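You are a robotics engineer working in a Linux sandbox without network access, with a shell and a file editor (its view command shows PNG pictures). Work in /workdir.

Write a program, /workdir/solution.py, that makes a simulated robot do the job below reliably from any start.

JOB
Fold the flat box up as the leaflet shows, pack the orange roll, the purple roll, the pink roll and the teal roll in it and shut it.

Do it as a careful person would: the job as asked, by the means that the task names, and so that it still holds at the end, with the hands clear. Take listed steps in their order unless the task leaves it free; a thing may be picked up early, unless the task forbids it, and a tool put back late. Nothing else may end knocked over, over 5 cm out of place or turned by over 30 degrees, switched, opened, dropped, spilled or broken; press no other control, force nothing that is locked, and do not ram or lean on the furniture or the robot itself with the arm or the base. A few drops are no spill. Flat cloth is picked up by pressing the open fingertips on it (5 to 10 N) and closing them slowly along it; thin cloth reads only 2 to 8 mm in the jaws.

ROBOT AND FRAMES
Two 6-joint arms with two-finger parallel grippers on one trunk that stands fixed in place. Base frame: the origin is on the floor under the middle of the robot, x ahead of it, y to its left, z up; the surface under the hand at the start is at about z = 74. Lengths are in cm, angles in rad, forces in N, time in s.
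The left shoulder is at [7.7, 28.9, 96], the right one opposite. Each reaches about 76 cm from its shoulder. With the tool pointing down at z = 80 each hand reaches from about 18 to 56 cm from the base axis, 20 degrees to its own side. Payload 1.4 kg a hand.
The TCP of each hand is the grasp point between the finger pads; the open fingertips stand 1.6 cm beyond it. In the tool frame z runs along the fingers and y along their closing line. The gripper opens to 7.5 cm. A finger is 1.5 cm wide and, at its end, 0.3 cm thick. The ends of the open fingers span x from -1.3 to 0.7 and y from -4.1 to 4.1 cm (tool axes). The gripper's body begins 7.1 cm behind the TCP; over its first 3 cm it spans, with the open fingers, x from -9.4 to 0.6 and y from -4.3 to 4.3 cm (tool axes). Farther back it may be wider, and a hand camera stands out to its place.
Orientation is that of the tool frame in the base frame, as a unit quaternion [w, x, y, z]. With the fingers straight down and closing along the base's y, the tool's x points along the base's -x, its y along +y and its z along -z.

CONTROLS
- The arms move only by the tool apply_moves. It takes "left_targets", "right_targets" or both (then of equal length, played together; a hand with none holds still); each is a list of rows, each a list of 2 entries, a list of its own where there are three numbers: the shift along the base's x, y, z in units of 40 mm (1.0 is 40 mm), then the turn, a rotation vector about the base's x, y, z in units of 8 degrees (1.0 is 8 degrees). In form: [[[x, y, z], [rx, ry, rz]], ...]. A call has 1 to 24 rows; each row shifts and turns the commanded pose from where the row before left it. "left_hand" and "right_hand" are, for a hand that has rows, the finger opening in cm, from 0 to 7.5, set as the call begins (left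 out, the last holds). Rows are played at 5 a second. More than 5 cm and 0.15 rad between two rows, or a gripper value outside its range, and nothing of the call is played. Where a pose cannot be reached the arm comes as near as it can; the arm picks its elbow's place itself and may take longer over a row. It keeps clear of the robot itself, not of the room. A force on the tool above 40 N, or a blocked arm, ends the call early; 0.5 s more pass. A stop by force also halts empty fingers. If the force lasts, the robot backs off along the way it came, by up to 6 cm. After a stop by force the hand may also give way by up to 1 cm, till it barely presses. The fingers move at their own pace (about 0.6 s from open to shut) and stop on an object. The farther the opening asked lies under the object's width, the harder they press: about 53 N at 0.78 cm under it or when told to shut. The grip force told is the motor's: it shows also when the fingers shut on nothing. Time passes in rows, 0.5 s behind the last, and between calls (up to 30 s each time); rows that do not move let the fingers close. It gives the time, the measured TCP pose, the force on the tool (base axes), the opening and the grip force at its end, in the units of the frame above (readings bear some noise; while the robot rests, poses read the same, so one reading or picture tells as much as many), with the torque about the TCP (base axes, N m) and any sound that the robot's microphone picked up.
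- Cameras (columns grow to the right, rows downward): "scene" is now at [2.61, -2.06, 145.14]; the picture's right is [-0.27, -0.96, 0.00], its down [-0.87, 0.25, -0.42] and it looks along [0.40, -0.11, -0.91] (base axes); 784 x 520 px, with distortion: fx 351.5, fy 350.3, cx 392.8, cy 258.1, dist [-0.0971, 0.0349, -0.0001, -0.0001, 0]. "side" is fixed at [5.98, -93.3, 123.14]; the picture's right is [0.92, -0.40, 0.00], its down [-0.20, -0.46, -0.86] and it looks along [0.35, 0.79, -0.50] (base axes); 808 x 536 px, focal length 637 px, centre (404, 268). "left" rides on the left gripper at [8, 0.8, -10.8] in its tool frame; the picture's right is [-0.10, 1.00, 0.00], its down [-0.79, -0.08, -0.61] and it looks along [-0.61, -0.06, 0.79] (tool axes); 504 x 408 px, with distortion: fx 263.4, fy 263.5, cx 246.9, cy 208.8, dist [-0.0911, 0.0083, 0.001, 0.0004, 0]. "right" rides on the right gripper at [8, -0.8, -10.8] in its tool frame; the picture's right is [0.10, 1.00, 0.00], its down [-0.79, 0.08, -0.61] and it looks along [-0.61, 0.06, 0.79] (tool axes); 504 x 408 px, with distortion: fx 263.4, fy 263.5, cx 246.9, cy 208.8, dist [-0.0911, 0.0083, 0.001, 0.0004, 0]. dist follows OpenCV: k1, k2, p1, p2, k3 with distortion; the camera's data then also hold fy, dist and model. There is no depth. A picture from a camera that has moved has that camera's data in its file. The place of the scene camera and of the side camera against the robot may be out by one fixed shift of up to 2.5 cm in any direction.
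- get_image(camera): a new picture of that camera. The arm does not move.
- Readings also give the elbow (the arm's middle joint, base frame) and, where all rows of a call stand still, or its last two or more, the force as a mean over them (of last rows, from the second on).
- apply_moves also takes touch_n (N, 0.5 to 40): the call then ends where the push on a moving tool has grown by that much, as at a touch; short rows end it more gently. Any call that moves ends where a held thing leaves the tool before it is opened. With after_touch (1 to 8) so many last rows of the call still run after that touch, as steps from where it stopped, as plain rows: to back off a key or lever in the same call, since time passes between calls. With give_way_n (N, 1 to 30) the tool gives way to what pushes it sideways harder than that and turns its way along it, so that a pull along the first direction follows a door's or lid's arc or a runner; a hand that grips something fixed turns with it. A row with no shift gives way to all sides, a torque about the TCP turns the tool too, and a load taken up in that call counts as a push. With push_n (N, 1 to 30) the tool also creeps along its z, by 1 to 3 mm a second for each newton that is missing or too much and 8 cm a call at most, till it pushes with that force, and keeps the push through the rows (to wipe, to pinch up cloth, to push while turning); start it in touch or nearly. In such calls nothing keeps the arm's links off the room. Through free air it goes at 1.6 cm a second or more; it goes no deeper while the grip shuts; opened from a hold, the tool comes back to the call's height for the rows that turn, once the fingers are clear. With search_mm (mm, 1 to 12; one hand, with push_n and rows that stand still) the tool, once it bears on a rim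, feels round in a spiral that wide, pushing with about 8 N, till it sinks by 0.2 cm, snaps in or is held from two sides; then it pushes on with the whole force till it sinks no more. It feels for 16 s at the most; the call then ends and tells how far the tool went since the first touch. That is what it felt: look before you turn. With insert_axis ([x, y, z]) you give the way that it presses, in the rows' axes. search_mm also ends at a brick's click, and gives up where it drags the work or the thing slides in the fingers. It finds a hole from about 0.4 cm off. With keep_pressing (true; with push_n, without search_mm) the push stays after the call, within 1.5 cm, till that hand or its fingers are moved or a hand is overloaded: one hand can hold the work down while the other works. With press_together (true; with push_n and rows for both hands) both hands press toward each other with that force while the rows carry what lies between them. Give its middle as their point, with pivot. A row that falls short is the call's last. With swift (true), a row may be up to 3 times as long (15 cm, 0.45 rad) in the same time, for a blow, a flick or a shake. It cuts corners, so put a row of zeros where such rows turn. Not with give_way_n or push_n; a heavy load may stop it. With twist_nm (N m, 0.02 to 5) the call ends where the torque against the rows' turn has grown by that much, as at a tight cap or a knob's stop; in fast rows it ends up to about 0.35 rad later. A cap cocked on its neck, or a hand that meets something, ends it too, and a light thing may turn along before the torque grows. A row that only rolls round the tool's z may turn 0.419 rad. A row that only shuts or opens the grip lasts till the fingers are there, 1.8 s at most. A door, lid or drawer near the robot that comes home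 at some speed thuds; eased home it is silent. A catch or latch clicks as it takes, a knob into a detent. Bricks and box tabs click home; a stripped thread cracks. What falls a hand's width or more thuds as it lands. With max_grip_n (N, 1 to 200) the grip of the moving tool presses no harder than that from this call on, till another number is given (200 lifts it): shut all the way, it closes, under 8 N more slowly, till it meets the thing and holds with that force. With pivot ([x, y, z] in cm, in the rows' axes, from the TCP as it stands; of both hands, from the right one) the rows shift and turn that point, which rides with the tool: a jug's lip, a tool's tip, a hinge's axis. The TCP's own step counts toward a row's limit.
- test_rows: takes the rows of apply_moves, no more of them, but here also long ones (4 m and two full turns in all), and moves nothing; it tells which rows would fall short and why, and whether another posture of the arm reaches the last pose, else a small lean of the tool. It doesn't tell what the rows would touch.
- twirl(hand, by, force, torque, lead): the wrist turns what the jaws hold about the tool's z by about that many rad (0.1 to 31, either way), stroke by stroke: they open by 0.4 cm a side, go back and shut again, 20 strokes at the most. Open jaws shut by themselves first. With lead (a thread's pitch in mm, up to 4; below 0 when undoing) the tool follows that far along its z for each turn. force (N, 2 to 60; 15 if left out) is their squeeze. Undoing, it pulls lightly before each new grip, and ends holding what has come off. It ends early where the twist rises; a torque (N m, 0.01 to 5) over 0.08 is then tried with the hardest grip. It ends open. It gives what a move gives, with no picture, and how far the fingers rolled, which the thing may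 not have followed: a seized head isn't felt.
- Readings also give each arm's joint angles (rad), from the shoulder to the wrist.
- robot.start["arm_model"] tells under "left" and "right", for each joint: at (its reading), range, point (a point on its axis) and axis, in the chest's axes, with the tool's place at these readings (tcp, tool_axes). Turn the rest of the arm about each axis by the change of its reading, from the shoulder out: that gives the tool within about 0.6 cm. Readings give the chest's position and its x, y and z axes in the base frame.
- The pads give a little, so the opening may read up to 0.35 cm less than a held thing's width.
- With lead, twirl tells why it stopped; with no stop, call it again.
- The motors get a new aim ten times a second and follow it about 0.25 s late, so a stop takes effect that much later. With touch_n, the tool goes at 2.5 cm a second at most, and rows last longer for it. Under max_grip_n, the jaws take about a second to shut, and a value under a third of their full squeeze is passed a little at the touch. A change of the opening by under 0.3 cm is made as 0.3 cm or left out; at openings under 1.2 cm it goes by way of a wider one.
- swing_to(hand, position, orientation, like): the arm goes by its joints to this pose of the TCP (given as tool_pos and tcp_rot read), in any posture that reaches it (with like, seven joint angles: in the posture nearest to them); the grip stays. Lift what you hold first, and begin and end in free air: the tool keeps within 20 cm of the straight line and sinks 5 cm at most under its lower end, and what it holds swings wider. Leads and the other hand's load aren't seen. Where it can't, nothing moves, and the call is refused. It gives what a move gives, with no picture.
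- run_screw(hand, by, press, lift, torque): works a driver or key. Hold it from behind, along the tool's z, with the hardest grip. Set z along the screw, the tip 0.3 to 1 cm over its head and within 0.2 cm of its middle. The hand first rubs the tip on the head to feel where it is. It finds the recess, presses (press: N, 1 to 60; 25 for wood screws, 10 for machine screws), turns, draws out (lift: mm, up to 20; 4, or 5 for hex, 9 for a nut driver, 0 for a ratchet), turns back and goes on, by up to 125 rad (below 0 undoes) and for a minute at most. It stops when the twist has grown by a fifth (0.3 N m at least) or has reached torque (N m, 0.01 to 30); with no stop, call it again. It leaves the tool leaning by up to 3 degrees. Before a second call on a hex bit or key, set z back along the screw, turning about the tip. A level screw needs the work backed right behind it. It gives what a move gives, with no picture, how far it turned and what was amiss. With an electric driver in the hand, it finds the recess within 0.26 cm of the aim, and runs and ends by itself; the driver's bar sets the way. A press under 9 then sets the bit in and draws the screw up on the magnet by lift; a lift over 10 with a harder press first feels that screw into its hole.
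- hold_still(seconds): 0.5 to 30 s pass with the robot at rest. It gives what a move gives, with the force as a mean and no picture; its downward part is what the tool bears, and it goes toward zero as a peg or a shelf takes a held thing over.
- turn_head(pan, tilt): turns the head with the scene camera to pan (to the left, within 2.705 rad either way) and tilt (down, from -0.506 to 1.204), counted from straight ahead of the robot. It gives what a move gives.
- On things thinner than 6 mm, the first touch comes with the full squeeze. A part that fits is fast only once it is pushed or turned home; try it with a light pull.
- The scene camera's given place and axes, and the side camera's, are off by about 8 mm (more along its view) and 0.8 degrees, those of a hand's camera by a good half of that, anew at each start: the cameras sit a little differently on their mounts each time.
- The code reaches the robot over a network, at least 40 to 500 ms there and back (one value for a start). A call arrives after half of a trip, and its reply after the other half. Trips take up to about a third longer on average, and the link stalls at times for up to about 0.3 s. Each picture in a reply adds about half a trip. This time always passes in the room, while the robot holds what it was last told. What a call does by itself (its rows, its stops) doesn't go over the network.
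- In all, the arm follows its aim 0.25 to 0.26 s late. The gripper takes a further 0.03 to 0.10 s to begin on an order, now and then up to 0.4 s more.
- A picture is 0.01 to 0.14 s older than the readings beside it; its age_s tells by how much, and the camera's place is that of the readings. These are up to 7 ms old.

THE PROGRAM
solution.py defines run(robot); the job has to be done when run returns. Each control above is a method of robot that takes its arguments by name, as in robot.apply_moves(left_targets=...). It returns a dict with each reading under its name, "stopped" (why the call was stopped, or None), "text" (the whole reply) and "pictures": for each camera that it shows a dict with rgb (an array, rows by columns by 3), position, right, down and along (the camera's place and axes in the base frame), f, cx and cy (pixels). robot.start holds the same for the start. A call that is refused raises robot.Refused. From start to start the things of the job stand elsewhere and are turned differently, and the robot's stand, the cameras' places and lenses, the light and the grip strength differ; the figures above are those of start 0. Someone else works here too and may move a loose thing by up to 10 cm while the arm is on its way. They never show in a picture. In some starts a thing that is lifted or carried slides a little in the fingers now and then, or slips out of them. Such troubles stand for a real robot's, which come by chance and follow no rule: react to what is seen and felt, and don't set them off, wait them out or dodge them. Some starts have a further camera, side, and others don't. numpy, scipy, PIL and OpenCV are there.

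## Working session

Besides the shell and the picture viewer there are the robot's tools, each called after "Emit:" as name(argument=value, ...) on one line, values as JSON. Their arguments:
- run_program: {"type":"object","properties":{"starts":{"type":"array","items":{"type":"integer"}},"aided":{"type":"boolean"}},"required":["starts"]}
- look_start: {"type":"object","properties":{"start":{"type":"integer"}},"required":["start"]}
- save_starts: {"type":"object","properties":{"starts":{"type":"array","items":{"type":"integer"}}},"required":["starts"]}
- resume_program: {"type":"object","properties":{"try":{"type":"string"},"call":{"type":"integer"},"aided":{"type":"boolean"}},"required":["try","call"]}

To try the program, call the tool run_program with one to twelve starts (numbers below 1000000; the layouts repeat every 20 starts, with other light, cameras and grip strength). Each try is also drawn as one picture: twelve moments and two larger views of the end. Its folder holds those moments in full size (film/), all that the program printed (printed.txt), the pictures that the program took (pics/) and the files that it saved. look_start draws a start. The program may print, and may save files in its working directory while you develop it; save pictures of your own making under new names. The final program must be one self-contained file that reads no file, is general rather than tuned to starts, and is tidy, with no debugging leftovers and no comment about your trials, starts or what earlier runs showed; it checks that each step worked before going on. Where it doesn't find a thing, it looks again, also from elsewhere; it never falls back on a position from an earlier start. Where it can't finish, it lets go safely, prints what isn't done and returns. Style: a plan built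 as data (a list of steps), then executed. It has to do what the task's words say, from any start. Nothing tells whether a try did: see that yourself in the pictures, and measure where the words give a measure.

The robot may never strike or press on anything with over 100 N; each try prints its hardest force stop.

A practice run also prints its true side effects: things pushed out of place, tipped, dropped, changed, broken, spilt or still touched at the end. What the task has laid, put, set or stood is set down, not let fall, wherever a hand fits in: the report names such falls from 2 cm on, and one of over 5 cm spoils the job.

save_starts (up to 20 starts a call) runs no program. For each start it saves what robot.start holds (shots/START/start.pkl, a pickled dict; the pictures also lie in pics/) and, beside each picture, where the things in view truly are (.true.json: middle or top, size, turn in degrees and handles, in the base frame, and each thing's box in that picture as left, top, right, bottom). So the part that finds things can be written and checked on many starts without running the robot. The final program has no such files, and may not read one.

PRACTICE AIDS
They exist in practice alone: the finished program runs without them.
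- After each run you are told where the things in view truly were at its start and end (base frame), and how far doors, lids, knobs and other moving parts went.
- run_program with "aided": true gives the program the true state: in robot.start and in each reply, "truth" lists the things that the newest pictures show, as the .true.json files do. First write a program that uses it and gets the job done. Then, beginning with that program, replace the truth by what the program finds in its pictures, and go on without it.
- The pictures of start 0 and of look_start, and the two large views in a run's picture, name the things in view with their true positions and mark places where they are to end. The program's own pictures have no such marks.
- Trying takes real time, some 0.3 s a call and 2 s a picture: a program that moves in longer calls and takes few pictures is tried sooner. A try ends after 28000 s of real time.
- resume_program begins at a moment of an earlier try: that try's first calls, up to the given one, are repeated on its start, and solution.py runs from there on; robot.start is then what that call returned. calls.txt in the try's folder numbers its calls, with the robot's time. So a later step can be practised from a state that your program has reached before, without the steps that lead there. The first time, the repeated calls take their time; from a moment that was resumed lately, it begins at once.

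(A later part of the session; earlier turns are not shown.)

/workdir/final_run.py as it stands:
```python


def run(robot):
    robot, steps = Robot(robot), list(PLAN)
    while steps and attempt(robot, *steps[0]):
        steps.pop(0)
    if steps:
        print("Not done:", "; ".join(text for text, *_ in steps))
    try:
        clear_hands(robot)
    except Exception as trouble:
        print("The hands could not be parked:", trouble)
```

```bash
cd /workdir && cat devbot.py | head -120; cat build.py | head -80
```

```text
# ======== dev harness
import pickle,glob,sys,traceback
np.set_printoptions(precision=2,suppress=True,linewidth=200)
TRUE={'left side':'far side','right side':'near side','left front ear':'far front ear','right front ear':'near front ear','left back ear':'far back ear','right back ear':'near back ear','left lid wing':'far wing','right lid wing':'near wing','lid flap':'flap'}
class Api:
    def __init__(s,r): s.r=r; s.start=r.start; s.T={}; s.n=0; s.t=r.start['time_s']; s.see(r.start); s.ex=None; s.keys=set()
    def see(s,o):
        s.fresh=set()
        for t in o.get('truth') or []:
            n=t['name'].replace('flat box ',''); n=TRUE.get(n,n); s.T[n]=t; s.fresh.add(n)
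    def __getattr__(s,name):
        if name=='Refused': return s.r.Refused
        def f(**k):
            s.k=k; o=getattr(s.r,name)(**k); s.n+=1; s.see(o); s.t=o.get('time_s',s.t); s.o=o
            if o.get('stopped'): note('STOP',s.n,o['stopped'][:110])
            ex=[l for l in o['text'].split('\n') if l.split(':')[0] not in o and l.strip()] if name=='apply_moves' else s.ex
            if ex and ex!=s.ex: note('TEXT',s.n,[l[:200] for l in ex[:3]])
            s.ex=ex
            for key in o:
                if key not in s.start and key not in('stopped','text','truth','heard','taken') and 'stop' not in key and 'mean' not in key and 'allow' not in key and (key not in s.keys or 'reach' in key): s.keys.add(key); note('KEY',s.n,key,str(o[key])[:200])
            if o.get('heard'): note('HEARD',s.n,o['heard'])
            return o
        return f
HIST={}
def save(r,tag=''):
    st=dict(arms={h:{k:v for k,v in a.__dict__.items() if k!='first_view'} for h,a in r.arms.items()},box=r.box and (r.box.place,r.box.angles),rest={k:v for k,v in r.__dict__.items() if k not in('api','arms','box','seen','bracing','carrying')},bracing=r.bracing and r.bracing.name,n=r.api.n,T=r.api.T)
    HIST[r.api.t]=pickle.dumps(st); pickle.dump(HIST,open('state.pkl','wb'))
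def boot(robot):
    if robot.start['time_s']==0: r=Robot(Api(robot))
    else:
        r=Robot.__new__(Robot); r.api=Api(robot); r.arms={h:Arm.__new__(Arm) for h in HANDS}
        H=min((pickle.load(open(f,'rb')) for f in glob.glob(f'/workdir/runs/{RESUME}*/state.pkl')),key=lambda H:min(abs(t-robot.start['time_s']) for t in H)); HIST.update({t:v for t,v in H.items() if t<=robot.start['time_s']+.7})
        st=pickle.loads(HIST[max(HIST)]); assert abs(max(HIST)-robot.start['time_s'])<1.5,(max(HIST),robot.start['time_s'])
        for h,a in st['arms'].items(): r.arms[h].__dict__.update({'unsure':False,'first_view':View(pickle.load(open('/workdir/shots/0/start.pkl','rb'))['pictures'][h]),**a})
        r.clicks=0; r.carrying=None; r.brink=25; r.wary=0; r.box=st['box'] and Box(*st['box']); r.__dict__.update(st['rest']); r.bracing=r.arms.get(st.get('bracing')); r.api.n=st['n']; r.api.T={**st['T'],**r.api.T}
    globals()["CUR"]=r; return r
def truebox(r):
    T=r.api.T; b=T['flat box']
    return Box([*b['centre'][:2],(b['yaw']+360)%360-180],{n:T[n]['now'] if n in T else 0. for n in NAMES[1:]})
def say(r,tag,arm=None,parts=(),extra=''):
    T=r.api.T; out=f'{r.api.n} {tag}:'
    if arm:
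        p,R=arm.now; g=arm.pose(arm.goal)
        out+=f' dp{((p-g[0])@r.box.R).round(1)} dr{(np.degrees(rotation_vector(R@g[1].T))@r.box.R).round(0)} F{(arm.felt[:3]@r.box.R).round(0)} o{arm.opening:.2f} g{arm.squeeze:.0f}'
    out+=' | '+' '.join(f"{n}={T[n]['now']:.0f}{'' if n in r.api.fresh else '*'}/{r.box.angles[n]:.0f}" for n in parts if n in T)
    if 'flat box' in T: b=truebox(r); out+=f" B{b.place[:2]}{b.place[2]:.0f}/{r.box.place.round(1)}"
    print(out,extra)
def looked(r,camera,fit,tries):
    if globals().get('MOCK'): return
    trace('look',camera,f'{fit.agree}/{fit.count}',V(fit.change[:3]),V(np.degrees(fit.change[3:])),[round(t[0]) for t in tries]); snap(r,fit)
    if 'flat box' in r.api.T:
        d={k:v for k,v in fit.view.__dict__.items() if k not in('brown','light','rgb')}
        pickle.dump((d,fit.box.place,fit.box.angles,truebox(r).angles,r.api.fresh),open(f'look_{r.api.n:04d}.pkl','wb'))
SAID={}
def check(r,tag):
    if 'flat box' in r.api.T and r.box and not globals().get('MOCK'):
        t=truebox(r); now={n:f'{t.angles[n]:.0f}/{r.box.angles[n]:.0f}' for n in SHORT}
        ch=[n for n in SHORT if np.abs(np.array([t.angles[n],r.box.angles[n]])-SAID.get(n,0)).max()>2.5]; SAID.update({n:np.array([t.angles[n],r.box.angles[n]]) for n in ch})
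        note(r.api.n,tag,*(SHORT[n]+now[n] for n in ch),'B'+V(t.place,0),'d'+V(t.place-r.box.place))
    else: note(r.api.n,tag,r.box and V(r.box.place,0))
SHORT={'far side':'fs','near side':'ns','far front ear':'ffe','near front ear':'nfe','far back ear':'fbe','near back ear':'nbe','front wall':'fw','wall top':'wt','inner wall':'iw','back wall':'bw','lid':'lid','far wing':'fwg','near wing':'nwg','flap':'flap'}
_take=Robot.take; LAST={}
def V(v,d=1): return ','.join(f'{x:.{d}f}'.replace('-0.0','0.0') if d else str(int(round(x))) for x in v)
def take(r,reply):
    _take(r,reply); api=r.api; fr=[f for f in traceback.extract_stack()[:-1] if f.name not in('play','move','<module>')][-1]
    out=f'{api.n} {fr.name}:{fr.lineno}'; B=r.box.R if r.box else np.eye(3)
    for h,a in r.arms.items():
        if h+'_targets' in api.k or api.k.get('hand')==h:
            p,R=a.now; g=a.pose(a.goal)
            out+=f' {h[0].upper()}{len(api.k.get(h+"_targets",[]))} e{V((p+TIP*R[:,2]-g[0]-TIP*g[1][:,2])@B)} r{V(np.degrees(rotation_vector(R@g[1].T))@B,0)} F{V(a.felt[:3]@B,0)} T{V(a.felt[3:]@B,0)} o{a.opening:.1f}g{a.squeeze:.0f}'
            d=np.linalg.norm(a.told[0]-a.reading[0])
            if d>6: out+=f' d{d:.0f}/{np.linalg.norm(rotation_vector(a.told[1]@a.reading[1].T)):.2f}/{np.abs(a.joints(*a.told)-a.joints(*a.reading)).max():.2f}'
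    ch=[n for n in SHORT if n in api.T and abs(api.T[n]['now']-LAST.get(n,0))>.9]; LAST.update({n:api.T[n]['now'] for n in ch})
    out+=' | '+' '.join(f'{SHORT[n]}{LAST[n]:.0f}' for n in ch)
    if 'flat box' in api.T:
        b=np.r_[truebox(r).place,api.T['flat box']['centre'][2]-74.1]
        if np.abs((b-LAST.get('b',0))*[1,1,.3,1.5]).max()>.25: out+=' B'+V(b[:3+(b[3]>.15)]); LAST['b']=b
    open('log.txt','a').write(out+'\n'); return reply
Robot.take=take
def note(*a): print(*a,file=open('notes.txt','a')); print('#',*a,file=open('log.txt','a'))
def snap(r,fit,name=None):
    view,box=fit.view,fit.box
    s=1.3; im=cv2.resize(view.rgb[:,:,::-1],None,fx=s,fy=s); P,N,O=card_edges(view,box)
    if len(P):
        off,ok=edge_offsets(view,P,N,3)
        for u,o,k in zip(view.project(P),off,ok): cv2.circle(im,tuple(int(v) for v in (u+.5)*s),1,(0,255,0) if k and abs(o)<1.5 else (0,0,255),-1)
    cv2.imwrite(f'fit_{r.api.n:04d}{name or ""}.jpg',im)
def trace(*a): print('#',*a,file=open('log.txt','a'))
TT={}
def T1(cut,roll,total=None,slipped=0):
    r,arm=cut.robot,cut.arm
    if 'flat box' not in r.api.T: TT['o'].append(f'| {roll:.0f}:{total} o{arm.opening:.2f} g{arm.squeeze:.0f} F{arm.felt[2]:.0f}'); return
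    t=truebox(r); d=(t.place-TT.setdefault('b',t.place))[:2]
    TT['o'].append(f'| {roll:.0f}:{"+".join("%.0f"%t.angles[n] for n in cut.chain)} o{arm.opening:.1f} g{arm.squeeze:.0f} F{arm.felt[:3]@cut.out:.0f},{arm.felt[2]:.0f}'+(f' c{arm.felt[3:]@cut.axis/max(arm.felt[2],5):.0f}' if total is None else '')+(f' b{d@cut.out[:2]:.1f}' if np.abs(d).max()>.15 else ''))
def T0(cut,roll,S): TT.clear(); TT['o']=[f'S{S}']; T1(cut,roll)
def T2(cut,reached): note('FOLD',SHORT[cut.chain[-1]],f'{cut.rests.sum():.0f}>{reached:.0f}','est %.0f'%sum(cut.robot.box.angles[n] for n in cut.chain),'rest',*("%.0f"%truebox(cut.robot).angles[n] for n in cut.chain if 'flat box' in cut.robot.api.T),*TT['o'])
"""The final program: src without the development lines."""
import glob,re,ast,collections,builtins
head='''"""Fold the flat box up as its leaflet shows, pack the four rolls in it and shut it.

The cameras measure the box by fitting a model of its panels to the card's edges. Each fold is planned in box axes,
and the box is slid to where the arms reach it. PLAN, at the end, lists the steps; each checks its own result.
"""

'''
text=''.join(open(f).read() for f in sorted(glob.glob('/workdir/src/[a-y]_*.py')))+open('/workdir/final_run.py').read()
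text=head+''.join(l for l in text.splitlines(True) if not re.match(r'\s+(note|trace|check|looked|T0|T1|T2)\(',l))
tree=ast.parse(text); open('/workdir/final.py','w').write(text)
loads=collections.Counter(n.id for n in ast.walk(tree) if isinstance(n,ast.Name) and isinstance(n.ctx,ast.Load))
attrs=collections.Counter(n.attr for n in ast.walk(tree) if isinstance(n,ast.Attribute) and isinstance(n.ctx,ast.Load))
bound={n.id for n in ast.walk(tree) if isinstance(n,ast.Name) and not isinstance(n.ctx,ast.Load)}|{n.name for n in ast.walk(tree) if isinstance(n,(ast.FunctionDef,ast.ClassDef,ast.ExceptHandler))}|{n.arg for n in ast.walk(tree) if isinstance(n,ast.arg)}|{(a.asname or a.name) for n in ast.walk(tree) if isinstance(n,(ast.Import,ast.ImportFrom)) for a in n.names}|set(dir(builtins))
print('undefined',set(loads)-bound)
for n in tree.body:
    names=[n.name] if isinstance(n,(ast.FunctionDef,ast.ClassDef)) else [x.id for t in n.targets for x in ast.walk(t) if isinstance(x,ast.Name)] if isinstance(n,ast.Assign) else []
    for k in names:
        if not loads[k] and k!='run': print('unused',k)
    if isinstance(n,ast.ClassDef):
        for m in n.body:
            if isinstance(m,ast.FunctionDef) and not attrs[m.name] and m.name[0]!='_': print('unused method',m.name)
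for n in ast.walk(tree):
    if isinstance(n,ast.Attribute) and isinstance(n.ctx,ast.Store) and not attrs[n.attr]: print('unused attr',n.attr,n.lineno)
    if isinstance(n,ast.FunctionDef):
        used={x.id for x in ast.walk(n) if isinstance(x,ast.Name) and isinstance(x.ctx,ast.Load)}
        for k in {x.id for x in ast.walk(n) if isinstance(x,ast.Name) and isinstance(x.ctx,ast.Store)}|{a.arg for a in n.args.args}:
            if k not in used and k not in('_','self'): print('unused local',n.name,k)
print(len(text.splitlines()),'lines; longest',max(map(len,text.splitlines())))
```

```bash
cd /workdir && cat src/c_robot.py
```

```text
# ---------------------------------------------------------------- moving the arms

STIFFNESS = vec(8000, 8000, 8000, 1000, 1000, 1000)        # of the motors, N cm / rad
FLEX = vec(2, 2, 3, 10, 10, 10) * 1e-5                     # of what the motors do not read, rad / N cm
STICTION = vec(.005, -.003, .016, .0115, .014, .012)       # how far friction lets a joint trail, rad
STICTION_BY_REACH = vec(0, .00065, 0, 0, 0, 0)             # more of it for each cm that the wrist is out
MOST_GIVE, MOST_LEAD = .42, 12                              # an arm that trails by much more counts as blocked, rad and cm
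SAG = vec(0, .0025, .005, 0, 0, 0)
LEFTMOST = 48                                              # the arms keep to the right of this
TRAY_REACH, TRAY_TOP = 6.4, TABLE + 1.2                    # how far the tray may reach round each roll on it
SURE_TABLE = 25                                            # the table's edge may be hidden; it is nearer than this
NEAREST = 28                                               # the box's middle is kept at least so far from the robot
PARKED = {"left": vec(.2, -.3, .4, .9, 0, 0), "right": vec(-1, -.3, .4, .9, 0, 0)}
ERRORS = {"left": slice(3, 9), "right": slice(9, 15), "scene": slice(15, 21)}


class Stopped(Failed):
    """The robot ended a move early."""


def wrench(force, lever=(0, 0, 0)):
    """A force that acts at lever from the TCP."""
    return np.r_[force, np.cross(lever, force)]


def block_distance(points, low, high):
    return np.linalg.norm(np.maximum(np.maximum(low - points, points - high), 0), axis=-1)


def cylinder_distance(points, middle, radius, top):
    out = np.linalg.norm(points[..., :2] - middle, axis=-1) - radius
    return np.hypot(np.maximum(out, 0), np.maximum(points[..., 2] - top, 0))


def leaflet_distance(points, foot, facing):
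    offsets = points - foot
    beyond = [offsets @ (cos(30) * facing + sin(30) * UP), np.abs(offsets @ np.cross(UP, facing)) - 23, offsets[..., 2] - 32]
    return np.linalg.norm(np.maximum(beyond, 0), axis=0)


class Arm(Linkage):
    """One arm. Its true joints are the read ones plus an offset that the hand camera measures."""

    def __init__(self, name, start):
        points = np.array(start["arm_model"][name]["point"]) @ np.array(start["chest axes"]) + start["chest position"]
        super().__init__(vec(*points[0, :2], points[1, 2]))
        self.name = name
        self.offset = np.zeros(6)
        self.mounts = []
        self.unsure = False
        self.read(start)
        self.accept()
        (p, R), view = self.reading, View(start["pictures"][name])
        self.camera = R.T @ (view.eye - p), R.T @ view.R
        self.first_view = view

    def read(self, reply):
        w, *xyz = reply[self.name + "_tcp_rot"]
        self.reading = vec(*reply[self.name + "_tool_pos"]), Rotation.from_quat([*xyz, w]).as_matrix()
        self.felt = vec(*reply[self.name + "_force"], *np.multiply(reply[self.name + "_torque"], 100))
        self.opening = reply[self.name + "_opening"]
        self.squeeze = reply[self.name + "_finger_force"]

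    def accept(self):
        """Take the measured pose as the commanded one, as the robot does after a stop."""
        self.told = self.reading
        self.aim = self.joints(*self.reading)
        self.slack, self.trim, self.load = np.zeros((3, 6))

    @property
    def q(self):
        q = self.joints(*self.reading) + self.offset
        torque = self.jacobian(q).T @ self.felt
        friction = 1.15 * self.stiction(q) * STIFFNESS
        return q + FLEX * (torque - np.clip(torque, -friction, friction))

    @property
    def now(self):
        return self.pose(self.q)

    @property
    def tip(self):
        p, R = self.now
        return p + TIP * R[:, 2]

    @property
    def goal(self):
        return self.aim + self.offset

    def lens(self, pose):
        """The hand camera as it would be with the open hand at a pose."""
        lens = copy.copy(self.first_view)
        lens.eye, lens.R = pose[0] + pose[1] @ self.camera[0], pose[1] @ self.camera[1]
        lens.cover(*(part[:-4] for part in self.balls(self.joints(*pose), WIDE)))
        return lens

    def pinches(self):
        return .08 < self.opening < .9

    def stiction(self, q):
        return STICTION + STICTION_BY_REACH * max(np.linalg.norm((self.frames(q)[0][4] - self.base)[:2]), 8)

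    def margin(self, q, spare=STRETCHED):
        """How far joints are from their limits; negative where they cannot be reached."""
        q = q - self.offset
        return np.minimum(q - LOWEST - spare, HIGHEST - q).min(-1)

    def raised(self, q, by):
        """Joints that have the hand higher up, its fingers swung outward where the reach asks for it."""
        p, R = self.pose(q)
        options = [self.joints(p + UP * by, turn(np.cross(p - self.base, UP) / 45, lean) @ R) for lean in (0, 6, 15, 30, 50)]
        return next((o for o in options if self.margin(o) > .02), q)

    def give(self, q, load):
        """How far the joints yield to a load that the hand exerts."""
        places, axes, p, _ = self.frames(q)
        return (np.cross(axes, p[..., None, :] - places) @ load[:3] + axes @ load[3:]) * (1 / STIFFNESS + FLEX)

    def lead(self, q, load):
        """How far the hand has to be sent beyond its place to exert a load."""
        return np.linalg.norm(self.jacobian(q)[:3] @ self.give(q, load))

    def command(self, q, load):
        """The pose to command so that the arm, for all its friction, gets to joints q and exerts load there."""
        aim = q - self.offset
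        self.slack = np.clip(self.slack + 400 * (aim - self.aim), -1, 1)
        self.aim, self.load = aim, load
        lead = self.give(q, load) + self.slack * self.stiction(q)
        lead /= max(1, np.abs(lead).max() / MOST_GIVE, np.linalg.norm(self.jacobian(q)[:3] @ lead) / MOST_LEAD)
        ahead = aim + lead - SAG + self.trim
        self.told = self.pose(np.clip(ahead, LOWEST + .004, HIGHEST - .004))
        return self.told


class Robot:
    """The two arms, and what is known of the things round them."""

    def __init__(self, api):
        self.api = api
        self.arms = {name: Arm(name, api.start) for name in HANDS}
        self.box = None
        self.brink = SURE_TABLE
        self.leaflet = None
        self.bracing = None
        self.carrying = None
        self.rolls = {}
        self.tray = []
        self.packed = set()
        self.clicks = 0
        self.wary = 0       # further room to the robot itself, once its own guard has stepped in
        self.scene_error = np.zeros(6)
        self.doubt = np.diag(np.r_[np.zeros(15), 1.5, 1.5, 1.5, .012, .012, .012] ** 2)
        for name, arm in self.arms.items():
            J = arm.jacobian(arm.q)[:3]
            self.doubt[ERRORS[name], ERRORS[name]] = np.linalg.inv(np.diag(np.radians([1.5, 3, 3, 4, 2.5, 2.5]) ** -2) + J.T @ J)

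    def take(self, reply):
        for arm in self.arms.values():
            arm.read(reply)
        self.clicks += str(reply.get("heard")).count("click")
        return reply

    def play(self, paths, grips=None, loads=None, squeeze=None, wait=0, again=2):
        """Play joint paths, one row a point. A hand's load grows to the given one over the first rows."""
        count = max(map(len, paths.values())) + wait
        poses = {}
        for name, path in paths.items():
            arm = self.arms[name]
            if arm.margin(np.array(path), 0).min() < -.05:
                raise Failed(f"the {name} arm cannot reach there")
        for name, path in paths.items():
            arm = self.arms[name]
            before, after = arm.load, (loads or {}).get(name, np.zeros(6))
            shares = np.minimum(1, np.arange(1, count + 1) / min(4, count))[:, None]
            ramp = after if np.ndim(after) == 2 else before + (after - before) * shares
            poses[name] = [arm.told] + [arm.command(path[min(i, len(path) - 1)], ramp[min(i, len(ramp) - 1)])
                                        for i in range(count)]
        rows = {name: [] for name in paths}
        for i in range(count):
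            steps = {name: (p[i + 1][0] - p[i][0], rotation_vector(p[i + 1][1] @ p[i][1].T)) for name, p in poses.items()}
            parts = 1 + int(max(max(np.linalg.norm(a) / 4.5, np.linalg.norm(b) / .14) for a, b in steps.values()))
            for name, (a, b) in steps.items():
                rows[name] += [[list(a / 4 / parts), list(np.degrees(b) / 8 / parts)]] * parts
        options = {name + "_hand": float(np.clip(width, 0, 7.5)) for name, width in (grips or {}).items()}
        if squeeze:
            options["max_grip_n"] = squeeze
        beyond = max(np.linalg.norm(arm.told[0] - arm.pose(arm.aim)[0]) for arm in map(self.arms.get, paths))
        size = 24 if beyond < 7.5 else 2
        for i in range(0, max(map(len, rows.values())), size):
            reply = self.take(self.api.apply_moves(**{n + "_targets": r[i:i + size] for n, r in rows.items()}, **options))
            options = {}
            stop = reply["stopped"] or next((line for line in reply["text"].splitlines() if "commanded pose is now" in line), None)
            trouble = stop or next((f"{k}: {v}" for k, v in reply.items() if "out of reach" in k), None)
            if trouble:
                break
        else:
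            return reply
        jolt = "force on the tool" in trouble and all(np.linalg.norm(self.arms[name].felt[:3]) < 12 for name in paths)
        self.recover(trouble, bool(stop), paths)
        if not again or not (jolt or "left the tool" in trouble):
            raise Stopped(trouble)
        rest = {name: path[np.abs(np.array(path) - self.arms[name].q).sum(1).argmin():] for name, path in paths.items()}
        return self.play(rest, grips, loads, squeeze, wait, again - 1)

    def recover(self, trouble, both, paths):
        """Take up the commands again after a stop, and with them the press of a hand that held the box."""
        holder = self.bracing if both and self.bracing and self.bracing.name not in paths else None
        hold = holder and (holder.goal, holder.load)
        self.wary += .6 * ("would meet" in trouble)
        for name, arm in self.arms.items():
            if both or name in paths or name in trouble:
                arm.accept()
                arm.unsure |= "reach" in trouble
        for share in (.5, 1) if holder else ():
            self.play({holder.name: [hold[0]]}, loads={holder.name: share * hold[1]}, wait=2)

    def move(self, arm, *poses, step=1.5, swing=5, grip=None, load=None, **options):
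        """Move one hand through poses on straight lines, by step cm or swing degrees a row at most."""
        path, last = [], arm.pose(arm.goal)
        for pose in poses or [last]:
            angle = np.degrees(np.linalg.norm(rotation_vector(pose[1] @ last[1].T)))
            count = max(1, int(np.ceil(max(np.linalg.norm(pose[0] - last[0]) / step, angle / swing))))
            path += [arm.joints(*between(last, pose, (i + 1) / count)) for i in range(count)]
            last = pose
        return self.play({arm.name: path}, None if grip is None else {arm.name: grip},
                         None if load is None else {arm.name: load}, **options)

    def settle(self, arm, within=.12, tries=4, most=.03):
        """Trim the command until the hand is where it was sent."""
        for _ in range(tries):
            error = arm.goal - arm.q
            effects = arm.jacobian(arm.q, arm.tip) * error * vec(1, 1, 1, 8, 8, 8)[:, None]
            if np.linalg.norm(effects.sum(1)) < within:
                return
            wrong = np.linalg.norm(effects, axis=0) > within / 2
            arm.trim = np.clip(arm.trim + error * (wrong & (arm.slack * np.sign(error) > .9)), -most, most)
            arm.slack = np.where(wrong, np.sign(error), arm.slack)
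            self.move(arm, load=arm.load, wait=1)

    def land(self, arm, pose, gap=.6):
        """Lower the hand in short steps until it touches; how much higher than pose it does."""
        self.move(arm, lifted(pose, gap), step=.5, wait=1)
        for height in np.arange(gap, -2.5, -.3):
            above = (arm.tip - pose[0] - TIP * pose[1][:, 2])[2]
            if arm.felt[2] > 5.5 or above > height + .85:
                return above
            self.move(arm, lifted(pose, height - .3), wait=1)
        raise Failed("the fingers found nothing to stand on")

    def lower(self, arm, pose, top, free):
        """Bring the hand down to a pose. Friction turns a sideways correction into a swerve, so the hand makes none
        below the height free: it comes down that far from the height top until it is on its mark."""
        aim = pose[0]
        for _ in range(4):
            self.move(arm, *(lifted((aim, pose[1]), height) for height in (top, free)), step=.6, wait=1)
            stray = arm.tip - (pose[0] + free * UP + TIP * pose[1][:, 2])
            if abs(stray @ pose[1][:, 1]) < .22 and np.linalg.norm(stray) < .5:
                break
            aim = pose[0] + np.clip(aim - pose[0] - .8 * stray, -1, 1) * vec(1, 1, .6)
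        self.move(arm, (aim, pose[1]), step=.5, wait=1)

    def rise(self, arm, by=5):
        """Lift the hand. Shut fingers open a little, since card that they have been pressed on may cling to them."""
        path = [arm.raised(arm.goal, height) for height in np.linspace(0, by, int(by) + 1)[1:]]
        self.play({arm.name: path}, {arm.name: 1.3} if arm.opening < .08 else None)

    def other(self, arm):
        return self.arms["left" if arm.name == "right" else "right"]

    def clearance(self, arm, q, opening, box=None, touching=(), other=True, press=0, graze=1):
        """How far the arm stays from everything at joints q. The fingers may be on the panels named in touching."""
        centres, radii = arm.balls(q, opening)
        soft = centres[..., 2:] - TABLE
        if box or self.box:
            soft = np.concatenate([soft, (box or self.box).distances(centres)], -1)
        if touching:
            soft[..., :2 * len(FINGER_BALLS), :] += np.where(np.isin(["base"] + NAMES, ["base", *touching]), np.inf, graze)
        soft = soft.min(-1)
        as_told = arm.balls(q - arm.offset + arm.give(q, wrench(-1.2 * press * UP)), opening)[0]
        gaps = [soft, np.minimum(block_distance(centres, *PLATFORM), block_distance(as_told, *PLATFORM)) - .7 - self.wary]
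        own = np.linalg.norm(centres[..., None, :] - centres[..., None, UPPER_BALLS, :], axis=-1).min(-1) - 6.5
        own[..., UPPER_BALLS.start:UPPER_BALLS.stop + 7] = np.inf
        gaps += [own, LEFTMOST - centres[..., 1]]
        if self.leaflet:
            gaps.append(leaflet_distance(centres, *self.leaflet))
        if "rolls" not in touching:
            gaps += [cylinder_distance(centres, place, TRAY_REACH - .8, TRAY_TOP) for place in self.tray]
        for place in self.rolls.values():
            gaps.append(cylinder_distance(centres, place, ROLL_RADIUS + .8 * ("rolls" not in touching), ROLL_FLOOR + ROLL_HEIGHT))
            gaps[-1][..., :2 * len(FINGER_BALLS)] += np.inf if "rolls" in touching else 0
        if other is not False:
            partner = self.other(arm)
            joints, width = (partner.goal[None], partner.opening) if other is True else (other, WIDE)
            places, sizes = partner.balls(joints, width)
            places, sizes = places.reshape(-1, 3), np.tile(sizes, len(places))
            squares = (centres ** 2).sum(-1)[..., None] + (places ** 2).sum(-1) - 2 * centres @ places.T
            gaps.append((np.sqrt(np.maximum(squares, 0)) - sizes).min(-1) - 2.7 - self.wary)
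        return (np.min(gaps, 0) - radii).min(-1)

    def travel(self, arm, pose, grip=None):
        """Go to a pose through free air, round whatever is in the way."""
        start, end = arm.goal, arm.joints(*pose)
        if arm.margin(end, 0) < -.03:
            raise Failed(f"the {arm.name} arm cannot reach there")
        width = max(arm.opening, grip or 0)

        def line(*stops):
            return np.concatenate([np.linspace(a, b, 2 + int(np.abs((b - a) * vec(55, 45, 40, 30, 28, 22)).max() / 2.5))[1:]
                                   for a, b in zip(stops, stops[1:])])

        raised = arm.raised
        ends = self.clearance(arm, np.array([start, end]), width)
        routes = [()] + [(raised(start, a), raised(end, b)) for a, b in ((4, 4), (9, 9), (3, 14), (14, 3), (18, 18))]
        random = np.random.default_rng(0)
        for _ in range(150):
            via = np.clip(raised((start + end) / 2, 8) + random.normal(0, .4, 6), LOWEST + .1, HIGHEST - .1)
            routes.append((raised(start, random.uniform(0, 14)), via, raised(end, random.uniform(0, 14))))
        best = -np.inf, None
        for route in routes:
            path = line(start, *route, end)
            steps = np.arange(1, len(path) + 1)
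            wanted = np.minimum(2.5, np.minimum(ends[0] - .2 + .2 * steps, ends[1] - .4 + .2 * steps[::-1]))
            spare = (self.clearance(arm, path, width) - wanted).min()
            best = max(best, (spare, path), key=lambda pair: pair[0])
            if spare >= 0:
                break
        if best[0] < -1.5:
            raise Failed(f"no free way for the {arm.name} hand")
        arm.trim = np.zeros(6)
        self.play({arm.name: best[1]}, None if grip is None else {arm.name: grip}, wait=2)
        if arm.unsure or np.linalg.norm(arm.now[0] - arm.pose(arm.goal)[0]) > 1.9:
            *xyz, w = Rotation.from_matrix(arm.told[1]).as_quat()
            self.take(self.api.swing_to(hand=arm.name, position=list(arm.told[0]), orientation=[w, *xyz]))
            arm.unsure = False

    def park(self, arm):
        self.travel(arm, arm.pose(PARKED[arm.name]), WIDE)

    def make_way(self, arm, poses):
        """Park the other hand if it is near any of these poses and holds no card."""
        partner = self.other(arm)
        q = arm.joints(np.array([p for p, _ in poses]), np.array([R for _, R in poses]))
        centres = [each.balls(joints, WIDE)[0].reshape(-1, 3) for each, joints in ((arm, q), (partner, partner.goal))]
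        if np.linalg.norm(centres[0][:, None] - centres[1], axis=-1).min() < 18 and not partner.pinches():
            self.park(partner)

    # ------------------------------------------------------------ looking

    def view(self, camera):
        """A new picture. A hand camera's pose is corrected by all that is known of its arm."""
        view = View(self.api.get_image(camera=camera)["pictures"][camera])
        if camera in self.arms:
            arm = self.arms[camera]
            place, axes = arm.camera
            arm.reading = placed(view.eye, view.R @ axes.T, place)
            if len(arm.mounts) < 5 and (arm.opening > 5 or not arm.mounts):
                arm.mounts.append(mount_shift(view, arm.reading, arm.opening))
            p, R = arm.now
            view.eye, view.R = p + R @ (place + np.median(arm.mounts, 0)), R @ axes
        else:
            view = view.shifted(self.scene_error)
        balls = [[part[:-4 if name == camera else None] for part in arm.balls(arm.q, arm.opening)]
                 for name, arm in self.arms.items()]
        if self.carrying:
            p, R = self.carrying[0].now
            balls.append([p + R @ ON_ROLL, [ROLL_RADIUS + .2]])
        view.cover(np.vstack([b[0] for b in balls]), np.concatenate([b[1] for b in balls]) + .1)
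        view.sort_pixels()
        return view

    def overview(self, arm):
        """A free pose higher up from which the hand camera sees most of the box."""
        p, R = arm.pose(arm.goal)
        poses = [(p + UP * up, turn(R[:, 1], tilt) @ R) for up in (4, 8, 12) for tilt in (0, -20, 20)]
        count, pose = best_of(poses, lambda pose: merit(self, arm, [pose], touching=()) > 1 and len(card_edges(arm.lens(pose), self.box)[0]))
        if not count:
            raise Failed("the box is not seen where it should be")
        return pose

    def look(self, camera, ranges=None, slid=.6, guesses=None, view=None):
        """Measure the box with a camera; a hand that cannot make it out looks again from higher up and comes back.

        ranges gives for each crease in doubt the span that its angle may lie in, slid is how far the box may have moved,
        and guesses are boxes to choose from. Returns the view, placed against the box.
        """
        view, arm = view or self.view(camera), self.arms.get(camera)
        try:
            return self.match(camera, view, ranges or {}, slid, guesses)
        except Failed:
            if not arm:
                raise
        here = arm.pose(arm.goal)
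        self.travel(arm, self.overview(arm))
        view = self.match(camera, self.view(camera), ranges or {}, slid, guesses)
        self.travel(arm, here)
        return view

    def match(self, camera, view, ranges, slid, guesses):
        """Fit the box to a picture, and with it that camera's own errors."""
        arm = self.arms.get(camera)
        tries = []
        for box in guesses or [self.box]:
            link = np.zeros((6, 21))
            link[:, :3] = -np.array([[*X, 0, 0, 0], [*Y, 0, 0, 0], np.radians([*np.cross(UP, view.eye - box.origin), *UP])]).T
            link[:, ERRORS[camera]] = arm.jacobian(arm.q, view.eye) if arm else np.eye(6)
            loose = {name: 3.0 for name in NAMES[1:] if arm and box.angles[name] and name not in ranges}
            for far in (slid, 2.5 + slid):
                doubt = self.doubt + np.diag(np.r_[far, far, 3 * far, np.zeros(18)] ** 2)
                prior = link @ doubt @ link.T + np.diag(vec(.15, .15, .15, .007, .007, .007) ** 2)
                fit = best_fit(view, box, prior, loose, ranges)
                tries.append((fit.score - 8 * (far > slid), box, link, fit, doubt, prior))
                if fit.agree > .8 * fit.count:
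                    break
        _, box, link, fit, doubt, prior = max(tries, key=lambda each: each[0])
        looked(self, camera, fit, tries)
        if not fit.good:
            raise Failed("the box is not seen where it should be")
        gain = doubt @ link.T @ np.linalg.inv(prior)
        change = gain @ fit.change
        self.doubt = doubt - gain @ (prior - fit.spread) @ gain.T
        for name, each in self.arms.items():
            each.offset = each.offset + change[ERRORS[name]]
        self.scene_error = self.scene_error + change[ERRORS["scene"]]
        self.box = Box(box.place + change[:3], {**box.angles, **{name: fit.box.angles[name] for name in ranges}})
        fit.view.eye, fit.view.R = carried((fit.view.eye, fit.view.R), box, self.box, "base")
        return fit.view
```

```bash
cd /workdir && cat t50.py; cat t51.py | head -40; cat src/g_front.py
```

```text
from t48 import *
import time
G['looked']=lambda *a:0
def load(run):
    H=pickle.load(open(f'runs/{run}/state.pkl','rb')); st=pickle.loads(H[max(H)]); n=int(run.split('start')[1])
    r=robot(n,None); r.__dict__.update(st['rest']); r.box=Box(*st['box'])
    for h,a in r.arms.items(): a.offset=st['arms'][h]['offset']
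    return r
if __name__=='__main__':
  for run,place in (('113_start48',(43,-4,9)),('113_start48',(42,-12,-49)),('113_start48',(42,-14,-27)),('113_start48',(39,-16,-8)),('113_start57',(45,-6,-13)),('112_start28',(44,-13,8)),('112_start32',(43,-5,15)),('114_start63',(40,-17,-11)),('116_start93',(38,-17,-8))):
    r=load(run); old=r.box; r.box=Box(place,old.angles).folded({**RAISED,'back wall':54,'lid':58}); r.rolls={c:r.box.at((*SPOTS[c],0))[:2] for c in SPOTS}
    t=time.time(); now=plan_lid(r); best,p=best_place(r,[({},plan_lid)],(35,-12,0),max(now[0],0)*1.2)
    out=[run,place,round(now[0],2),now[1] and now[1][:2],'->',round(best,2),p]
    if p is not None:
        k,(arm,lean,pose)=plan_tow(r,p); r.box=Box(p,r.box.angles); r.rolls={}; pl=plan_lid(r); style=pl[1][1]; b=r.box.folded({'back wall':90})
        deep=[on_corner(b,*s,*style) for s in ((60,57,3.1),(70,57,2.7),(70,88,3.1))]
        out+=['tow',round(k,2),arm.name,lean,pl[1][:2],'deep',round(merit(r,r.arms['left'],deep,CAGE,box=b.folded({'lid':90}),other=False),2)]
    print(*out,f'{time.time()-t:.0f}s')
from t50 import *
for place in ((28.1,-21.2,-3.3),(26.5,-21,-3),(25,-21,-3),(30,-28,-20),(47,-20,5)):
    r=load('114_start77'); r.packed=set(); r.rolls=dict(zip(SPOTS,r.tray)); r.bracing=None; r.box=Box(place).folded({'far side':21})
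    t=time.time(); needs=panel_needs(r,'far side'); now=suitability(r,r.box.place,needs); best,p=best_place(r,needs,UNTOUCHED,max(now,0)*1.2)
    out=[place,r.brink,round(now,2),'->',round(best,2),p]
    if p is not None:
        for both in (True,False):
            q=p if both else vec(*p[:2],place[2]); h=sliding_holds(r,q,both); out.append(h and {n:((a+TIP*R[:,2]-r.box.origin)@r.box.R).round(0) for n,(a,R) in h.items()})
    print(*out,f'{time.time()-t:.0f}s')


# ---------------------------------------------------------------- rolling the front wall over the ears

FRONT = ["front wall", "wall top", "inner wall"]
WALL_TOP = 4.22

# The outer finger holds the front wall while the inner one comes over it. Each row: the wall's angle, how far up it
# the outer fingertip is, the hand's roll, its opening, and the outward force and the torque that it exerts.
UNDER = vec(17, 3.1, -45, WIDE, 0, 0)
LIFTING = np.array([(47, 3.0, -49, WIDE, -4, 20), (66, 3.0, -54, WIDE, -5, 20), (85, 2.9, -58, WIDE, -5.5, 20),
                    (88, 2.7, -66, 6.6, -4, 14), (89, 2.7, -66, 5.8, -4, 14), (90, 2.7, -66, 5.0, -4, 14), (90, 2.7, -64, 4.3, -4, 14)])
ROLLING = np.array([(90, 2.7, -52, 3.7, -3, 12), (89, 2.7, -38, 3.5, -2, 12), (88, 2.7, -26, 3.4, -1, 12),
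                    (88, 2.7, -16, 3.2, 0, 10), (88, 2.2, -5, 3.0, 0, 8)])
CLOSING = np.array([(89, height, 0, opening, -1, 8) for height, opening in ((2, 2.9), (1.7, 2.5), (1.5, 2.1), (1.5, 1.7), (1.5, 1.35))])
SHEARING = np.array([(90, 1.5, roll, 1 + roll / 30, -1, 8 + 5 * roll) for roll in (0, 4, 8, 12)])

LOCKED = dict.fromkeys(FRONT + ["far side", "near side", "far front ear", "near front ear"], 89)
# The three creases as the edge is taken, once the wall top is creased, and with the front wall raised.
CLOSED, EASED, LIFTED = vec(6, 47, 12), vec(12, 60, 3), vec(52, 48, 0)


def front_shape(*angles):
    return dict(zip(FRONT, angles))


def front_bend(box):
    return box.angles["wall top"] + box.angles["inner wall"]


def base_hold(robot, arm, poses, press, ys):
    """Where the other hand can press the base down, out of the way of these poses; None if nowhere."""
    holds = (brace_pose(robot, robot.other(arm), [(x, y) for x in (0, -3, 3)], joints_of(arm, poses), press) for y in ys)
    return next((hold for hold in holds if hold is not None), None)


def hold_base(robot, pose):
    brace(robot, robot.arms["right"], pose, 20, .15 * robot.box.R[:, 1])


def front_cuts(robot):
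    return [cut for cut in sections(robot, FRONT) if cut.arm.name == "left"]


def curled(roll):
    return vec(9, roll + 71, 10)


def front_grip(cut):
    """The roll with which the inner wall's edge is taken, how deep, and the creases' angles once it is held."""
    roll = np.clip(cut.rests.sum() - 90, -25, 15)
    closed = CLOSED if cut.rests[0] < 10 else cut.rests + vec(0, 90 + roll - cut.rests.sum(), 0)
    return closed.sum() - 90, pinch_depth(cut, closed.sum() - 90), closed


def plan_raise(robot):
    rolls, cuts = np.arange(10, 31, 5), front_cuts(robot)
    first, depth, closed = front_grip(cuts[0])

    def pose(cut, angles, back=0):
        return cut.pinch(angles, angles.sum() - 90, depth, back)[0]

    def rate(cut):
        poses = [cut.pinch(cut.rests, first, depth, back)[0] for back in (6, 0)] + [pose(cut, LIFTED)]
        rooms = np.minimum.accumulate(cut.room(poses + [pose(cut, curled(roll)) for roll in rolls], 4, 0, NAMES))[3:]
        cut.most = rolls[rooms > 0].max(initial=0)
        return cut.most and (cut.most + 15 - abs(cut.lean) / 3 - abs(cut.along)) / 32

    rating, cut = best_of(cuts, rate)
    lifting = [pose(cut, EASED), pose(cut, LIFTED), pose(cut, LIFTED, 5)]
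    curling = [pose(cut, closed, 7), pose(cut, curled(cut.most))]
    if rating <= 0:
        return 0, None
    holds = [base_hold(robot, cut.arm, curling + lifting, 20, (0, -2))] * 2
    if holds[0] is None:        # held far back, the base would rise with the front wall
        holds = base_hold(robot, cut.arm, curling + lifting[:1], 20, (-2, -4, -6)), base_hold(robot, cut.arm, lifting, 20, (0, -2, -4))
    return rating * all(hold is not None for hold in holds), (cut, holds)


def raise_front(robot):
    """Pinch the inner wall's lifted edge, crease the wall top by it, and then the front wall."""
    let_go(robot)
    cut, holds = planned(robot, plan_raise)
    arm, over, (first, depth, closed) = cut.arm, curled(cut.most), front_grip(cut)
    note("raise", arm.name, cut.along, cut.lean, cut.flip, cut.most, round(depth, 1))
    hold_base(robot, holds[0])
    take_edge(robot, cut, first, depth, closed, 2)
    robot.box = robot.box.folded(front_shape(*closed))

    def bend(angles, force, twist):
        """How much higher than planned the hand stays."""
        goal = cut.pinch(angles, angles.sum() - 90, depth)[0]
        if arm.margin(arm.joints(*goal)) <= 0:
            return 0
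        trace(angles.round(), np.round(force, 1))
        robot.move(arm, goal, step=.5, swing=5, load=cut.load(goal, cut.corners(angles)[1], force, twist), wait=2)
        return arm.now[0][2] - goal[0][2]

    push, high = 4, 0
    for angles in *np.linspace(closed, over, 6), over, over:
        high = bend(angles, (-4, -push), 20)
        push = np.clip(push + np.clip(max(6 - arm.felt[2], 3 * high), -1, 2), 3, 14)
    depth += np.clip(-high - .3, 0, 1.2)      # the front wall lay on the table, so a low hand holds the card that much deeper
    if holds[1] is not holds[0]:
        bend(EASED, (0, 0), 5)
        hold_base(robot, holds[1])
    bend(EASED, (0, 3), 5)
    for angles in np.linspace(EASED, LIFTED, 4)[1:]:
        bend(angles, 4.8 * heading(angles[0] + 90), 0)
    rests = springs_back_to(np.maximum(over, LIFTED))
    bend(rests, (0, 0), 0)
    robot.move(arm, grip=4, wait=3)
    robot.box = robot.box.folded(front_shape(*rests))
    with contextlib.suppress(Stopped):
        robot.move(arm, cut.pinch(rests, rests.sum() - 90, depth, 5)[0], step=1.2)


def on_front(cut, angle, height, roll, opening, *_, back=0):
    """The hand with its outer finger against the front wall."""
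    tip = height * heading(angle) + HALF * heading(angle - 90)
    corner = (WIDTH["front wall"] + .2) * heading(angle) + HALF * heading(angle - 90)
    tip = tip + heading(roll) * max(0, (corner - tip) @ heading(roll))
    return cut.pose(tip, roll, opening / 2, back)


def on_table(cut):
    """The hand with its outer fingertip on the table before the front wall."""
    return cut.pose(vec(4.3, .05), UNDER[2], WIDE / 2)


def plan_roll(robot):
    def poses(cut):
        return [on_front(cut, *UNDER, back=6)] + [on_front(cut, *stage) for stage in (UNDER, *LIFTING, *ROLLING, *SHEARING[::3])]

    def rate(cut):
        room = cut.room(poses(cut), 5, 8, NAMES).min()
        return (room > 0) * (min(room, 1) + 2 - abs(cut.lean) / 20 - abs(cut.along) / 5) / 1.8

    rating, cut = best_of(front_cuts(robot), rate)
    hold = base_hold(robot, cut.arm, poses(cut)[::3] + poses(cut)[-1:], 20, (0, -2, -4, -6)) if rating > 0 else None
    return rating * (hold is not None), (cut, hold)


def face_front(robot):
    """Bring the left hand before the front wall and measure how that stands."""
    cut, hold = planned(robot, plan_roll)
    note("roll", cut.arm.name, cut.along, cut.lean, cut.flip)
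    hold_base(robot, hold)
    robot.travel(cut.arm, on_front(cut, *UNDER, back=6), WIDE)
    guesses = [robot.box.folded(front_shape(wall, 50, inner)) for wall in (8, 25, 48) for inner in (3, 38)]
    robot.look("left", {"front wall": (0, 62), "inner wall": (-30, 70)}, guesses=guesses)
    bend = front_bend(robot.box)        # the wall top is too narrow to tell its two creases apart
    robot.box = robot.box.folded({"wall top": min(bend - 4, 57), "inner wall": max(4, bend - 57)})
    check(robot, "front")
    cut.aim()
    return cut


def roll_front(robot, cut):
    """Raise the front wall with one finger, turn the inner wall down with the other and squeeze the tabs home."""
    arm = cut.arm
    cut.middle += UP * np.clip(robot.land(arm, on_table(cut)), -1.3, 1.3)
    robot.move(arm, on_front(cut, *UNDER), step=.5, wait=1)
    robot.settle(arm, .25, 2)
    robot.box = robot.box.folded(front_shape(50, 50, 40))
    effort, inward, push = 1, 0, 0

    def go(stage, **options):
        """Go to a stage, with the inward and the downward push; how far outward and upward of it the hand stays."""
        trace(stage, round(effort, 2), round(inward, 1), round(push, 1))
        goal = on_front(cut, *stage)
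        force = effort * vec(stage[4], 6.7 * cos(stage[0])) - (1.5 * inward, push)
        load = cut.load(goal, (0, 0), force, effort * stage[5] + 5 * inward)
        with contextlib.suppress(Stopped):
            robot.move(arm, goal, step=.5, swing=4, load=load, **{"grip": stage[3], "squeeze": 200, "wait": 1, **options})
        error = arm.now[0] - goal[0] + TIP * (arm.now[1] - goal[1])[:, 2]
        return vec(error @ cut.out, error[2])

    more = 0
    for stage in LIFTING[:2]:
        for _ in range(4):
            effort = .75 * max(crease_torque("front wall", stage[0], cut.rests[0]) / 20, 0) + more
            behind = go(stage) @ heading(stage[0] - 90)
            more = np.clip(more + .2 * behind, -.2, .7)
            if behind < .5:
                break
    effort = 1
    for stage in LIFTING[2:]:
        for _ in range(4):
            out, up = go(stage)
            astray = up - np.clip(up, -.8, .5)
            push = np.clip(push + np.clip(4 * astray, -1.5, 2.5), -8, 6)
            if out > .35:
                inward = min(inward + min(out, 1), 2)
            elif abs(astray) < .15:
                break
        if max(out, abs(up)) > 1.5:
            raise Failed("the front wall does not rise")
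    push = max(push, 0)
    for stage in ROLLING:
        for _ in range(9 if stage[1] < 2.5 else 3):
            up = go(stage)[1]
            if up < .3:
                break
            push = min(push + min(3 * up, 2.5), 22)
        if up > 1.8:
            break
    if up > .6:
        raise Failed("the inner wall does not go down")
    push, inward = push / 2 * (up > -1), 0
    for stage in CLOSING:
        for _ in range(3):
            up = go(stage)[1]
            push = np.clip(push + np.clip(2 * up, -2, 2), -2, 15 if stage[3] > 2.2 else 4)
            if up < .4:
                break
    push = min(push, 2)
    for squeeze in (22, 35, 48):
        go(SHEARING[0], grip=0, squeeze=squeeze, wait=5)
        if arm.opening < 1.15:
            break
    if arm.opening < .6:
        raise Failed("the fingers missed the inner wall")
    push = 4
    for stage in SHEARING:
        go(stage, grip=0, squeeze=22, wait=2)
    robot.move(arm, grip=3, load=arm.load * [1, 1, 1, 0, 0, 0], wait=3)
    robot.move(arm, wait=2)
    robot.rise(arm, 6)
    robot.box = robot.box.folded(LOCKED)


def on_wall_top(box, R):
    return placed(box.at((0, 8.2, WALL_TOP + .1)), R)


def plan_press(robot):
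    def rate(option):
        arm, lean, R = option
        room = merit(robot, arm, [lifted(on_wall_top(robot.box, R), by) for by in (0, 5)], other=False, press=15)
        return min(room, 1) * (1.5 - abs(lean) / 40 - .3 * (arm.name == "left"))

    return best_of([(arm, lean, tool(robot.box.R[:, 0], 0, lean, flip))
                    for arm in robot.arms.values() for lean in (0, -15, 15) for flip in (1, -1)], rate)


def press_home(robot):
    """Press on the wall top with both fingertips until the inner wall's tabs are home in their slots."""
    arm, _, R = planned(robot, plan_press)
    robot.make_way(arm, [lifted(on_wall_top(robot.box, R), by) for by in (0, 5)])
    robot.travel(arm, lifted(on_wall_top(robot.box, R), 5), WIDE)
    robot.look(arm.name)
    pose = on_wall_top(robot.box, R)
    robot.move(arm, lifted(pose, 1), wait=1)
    robot.settle(arm, .2)
    pose = lifted(pose, robot.land(arm, pose))
    with contextlib.suppress(Stopped):
        for force in (5, 10, 15, 20, 24, 28):
            robot.move(arm, pose, load=wrench(-UP * force, TIP * R[:, 2]), wait=1)
            if arm.felt[2] > 26 and robot.clicks >= 2 or np.linalg.norm(arm.told[0] - pose[0]) > 7.8:
                break
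    robot.move(arm, wait=4)
    robot.rise(arm)
```

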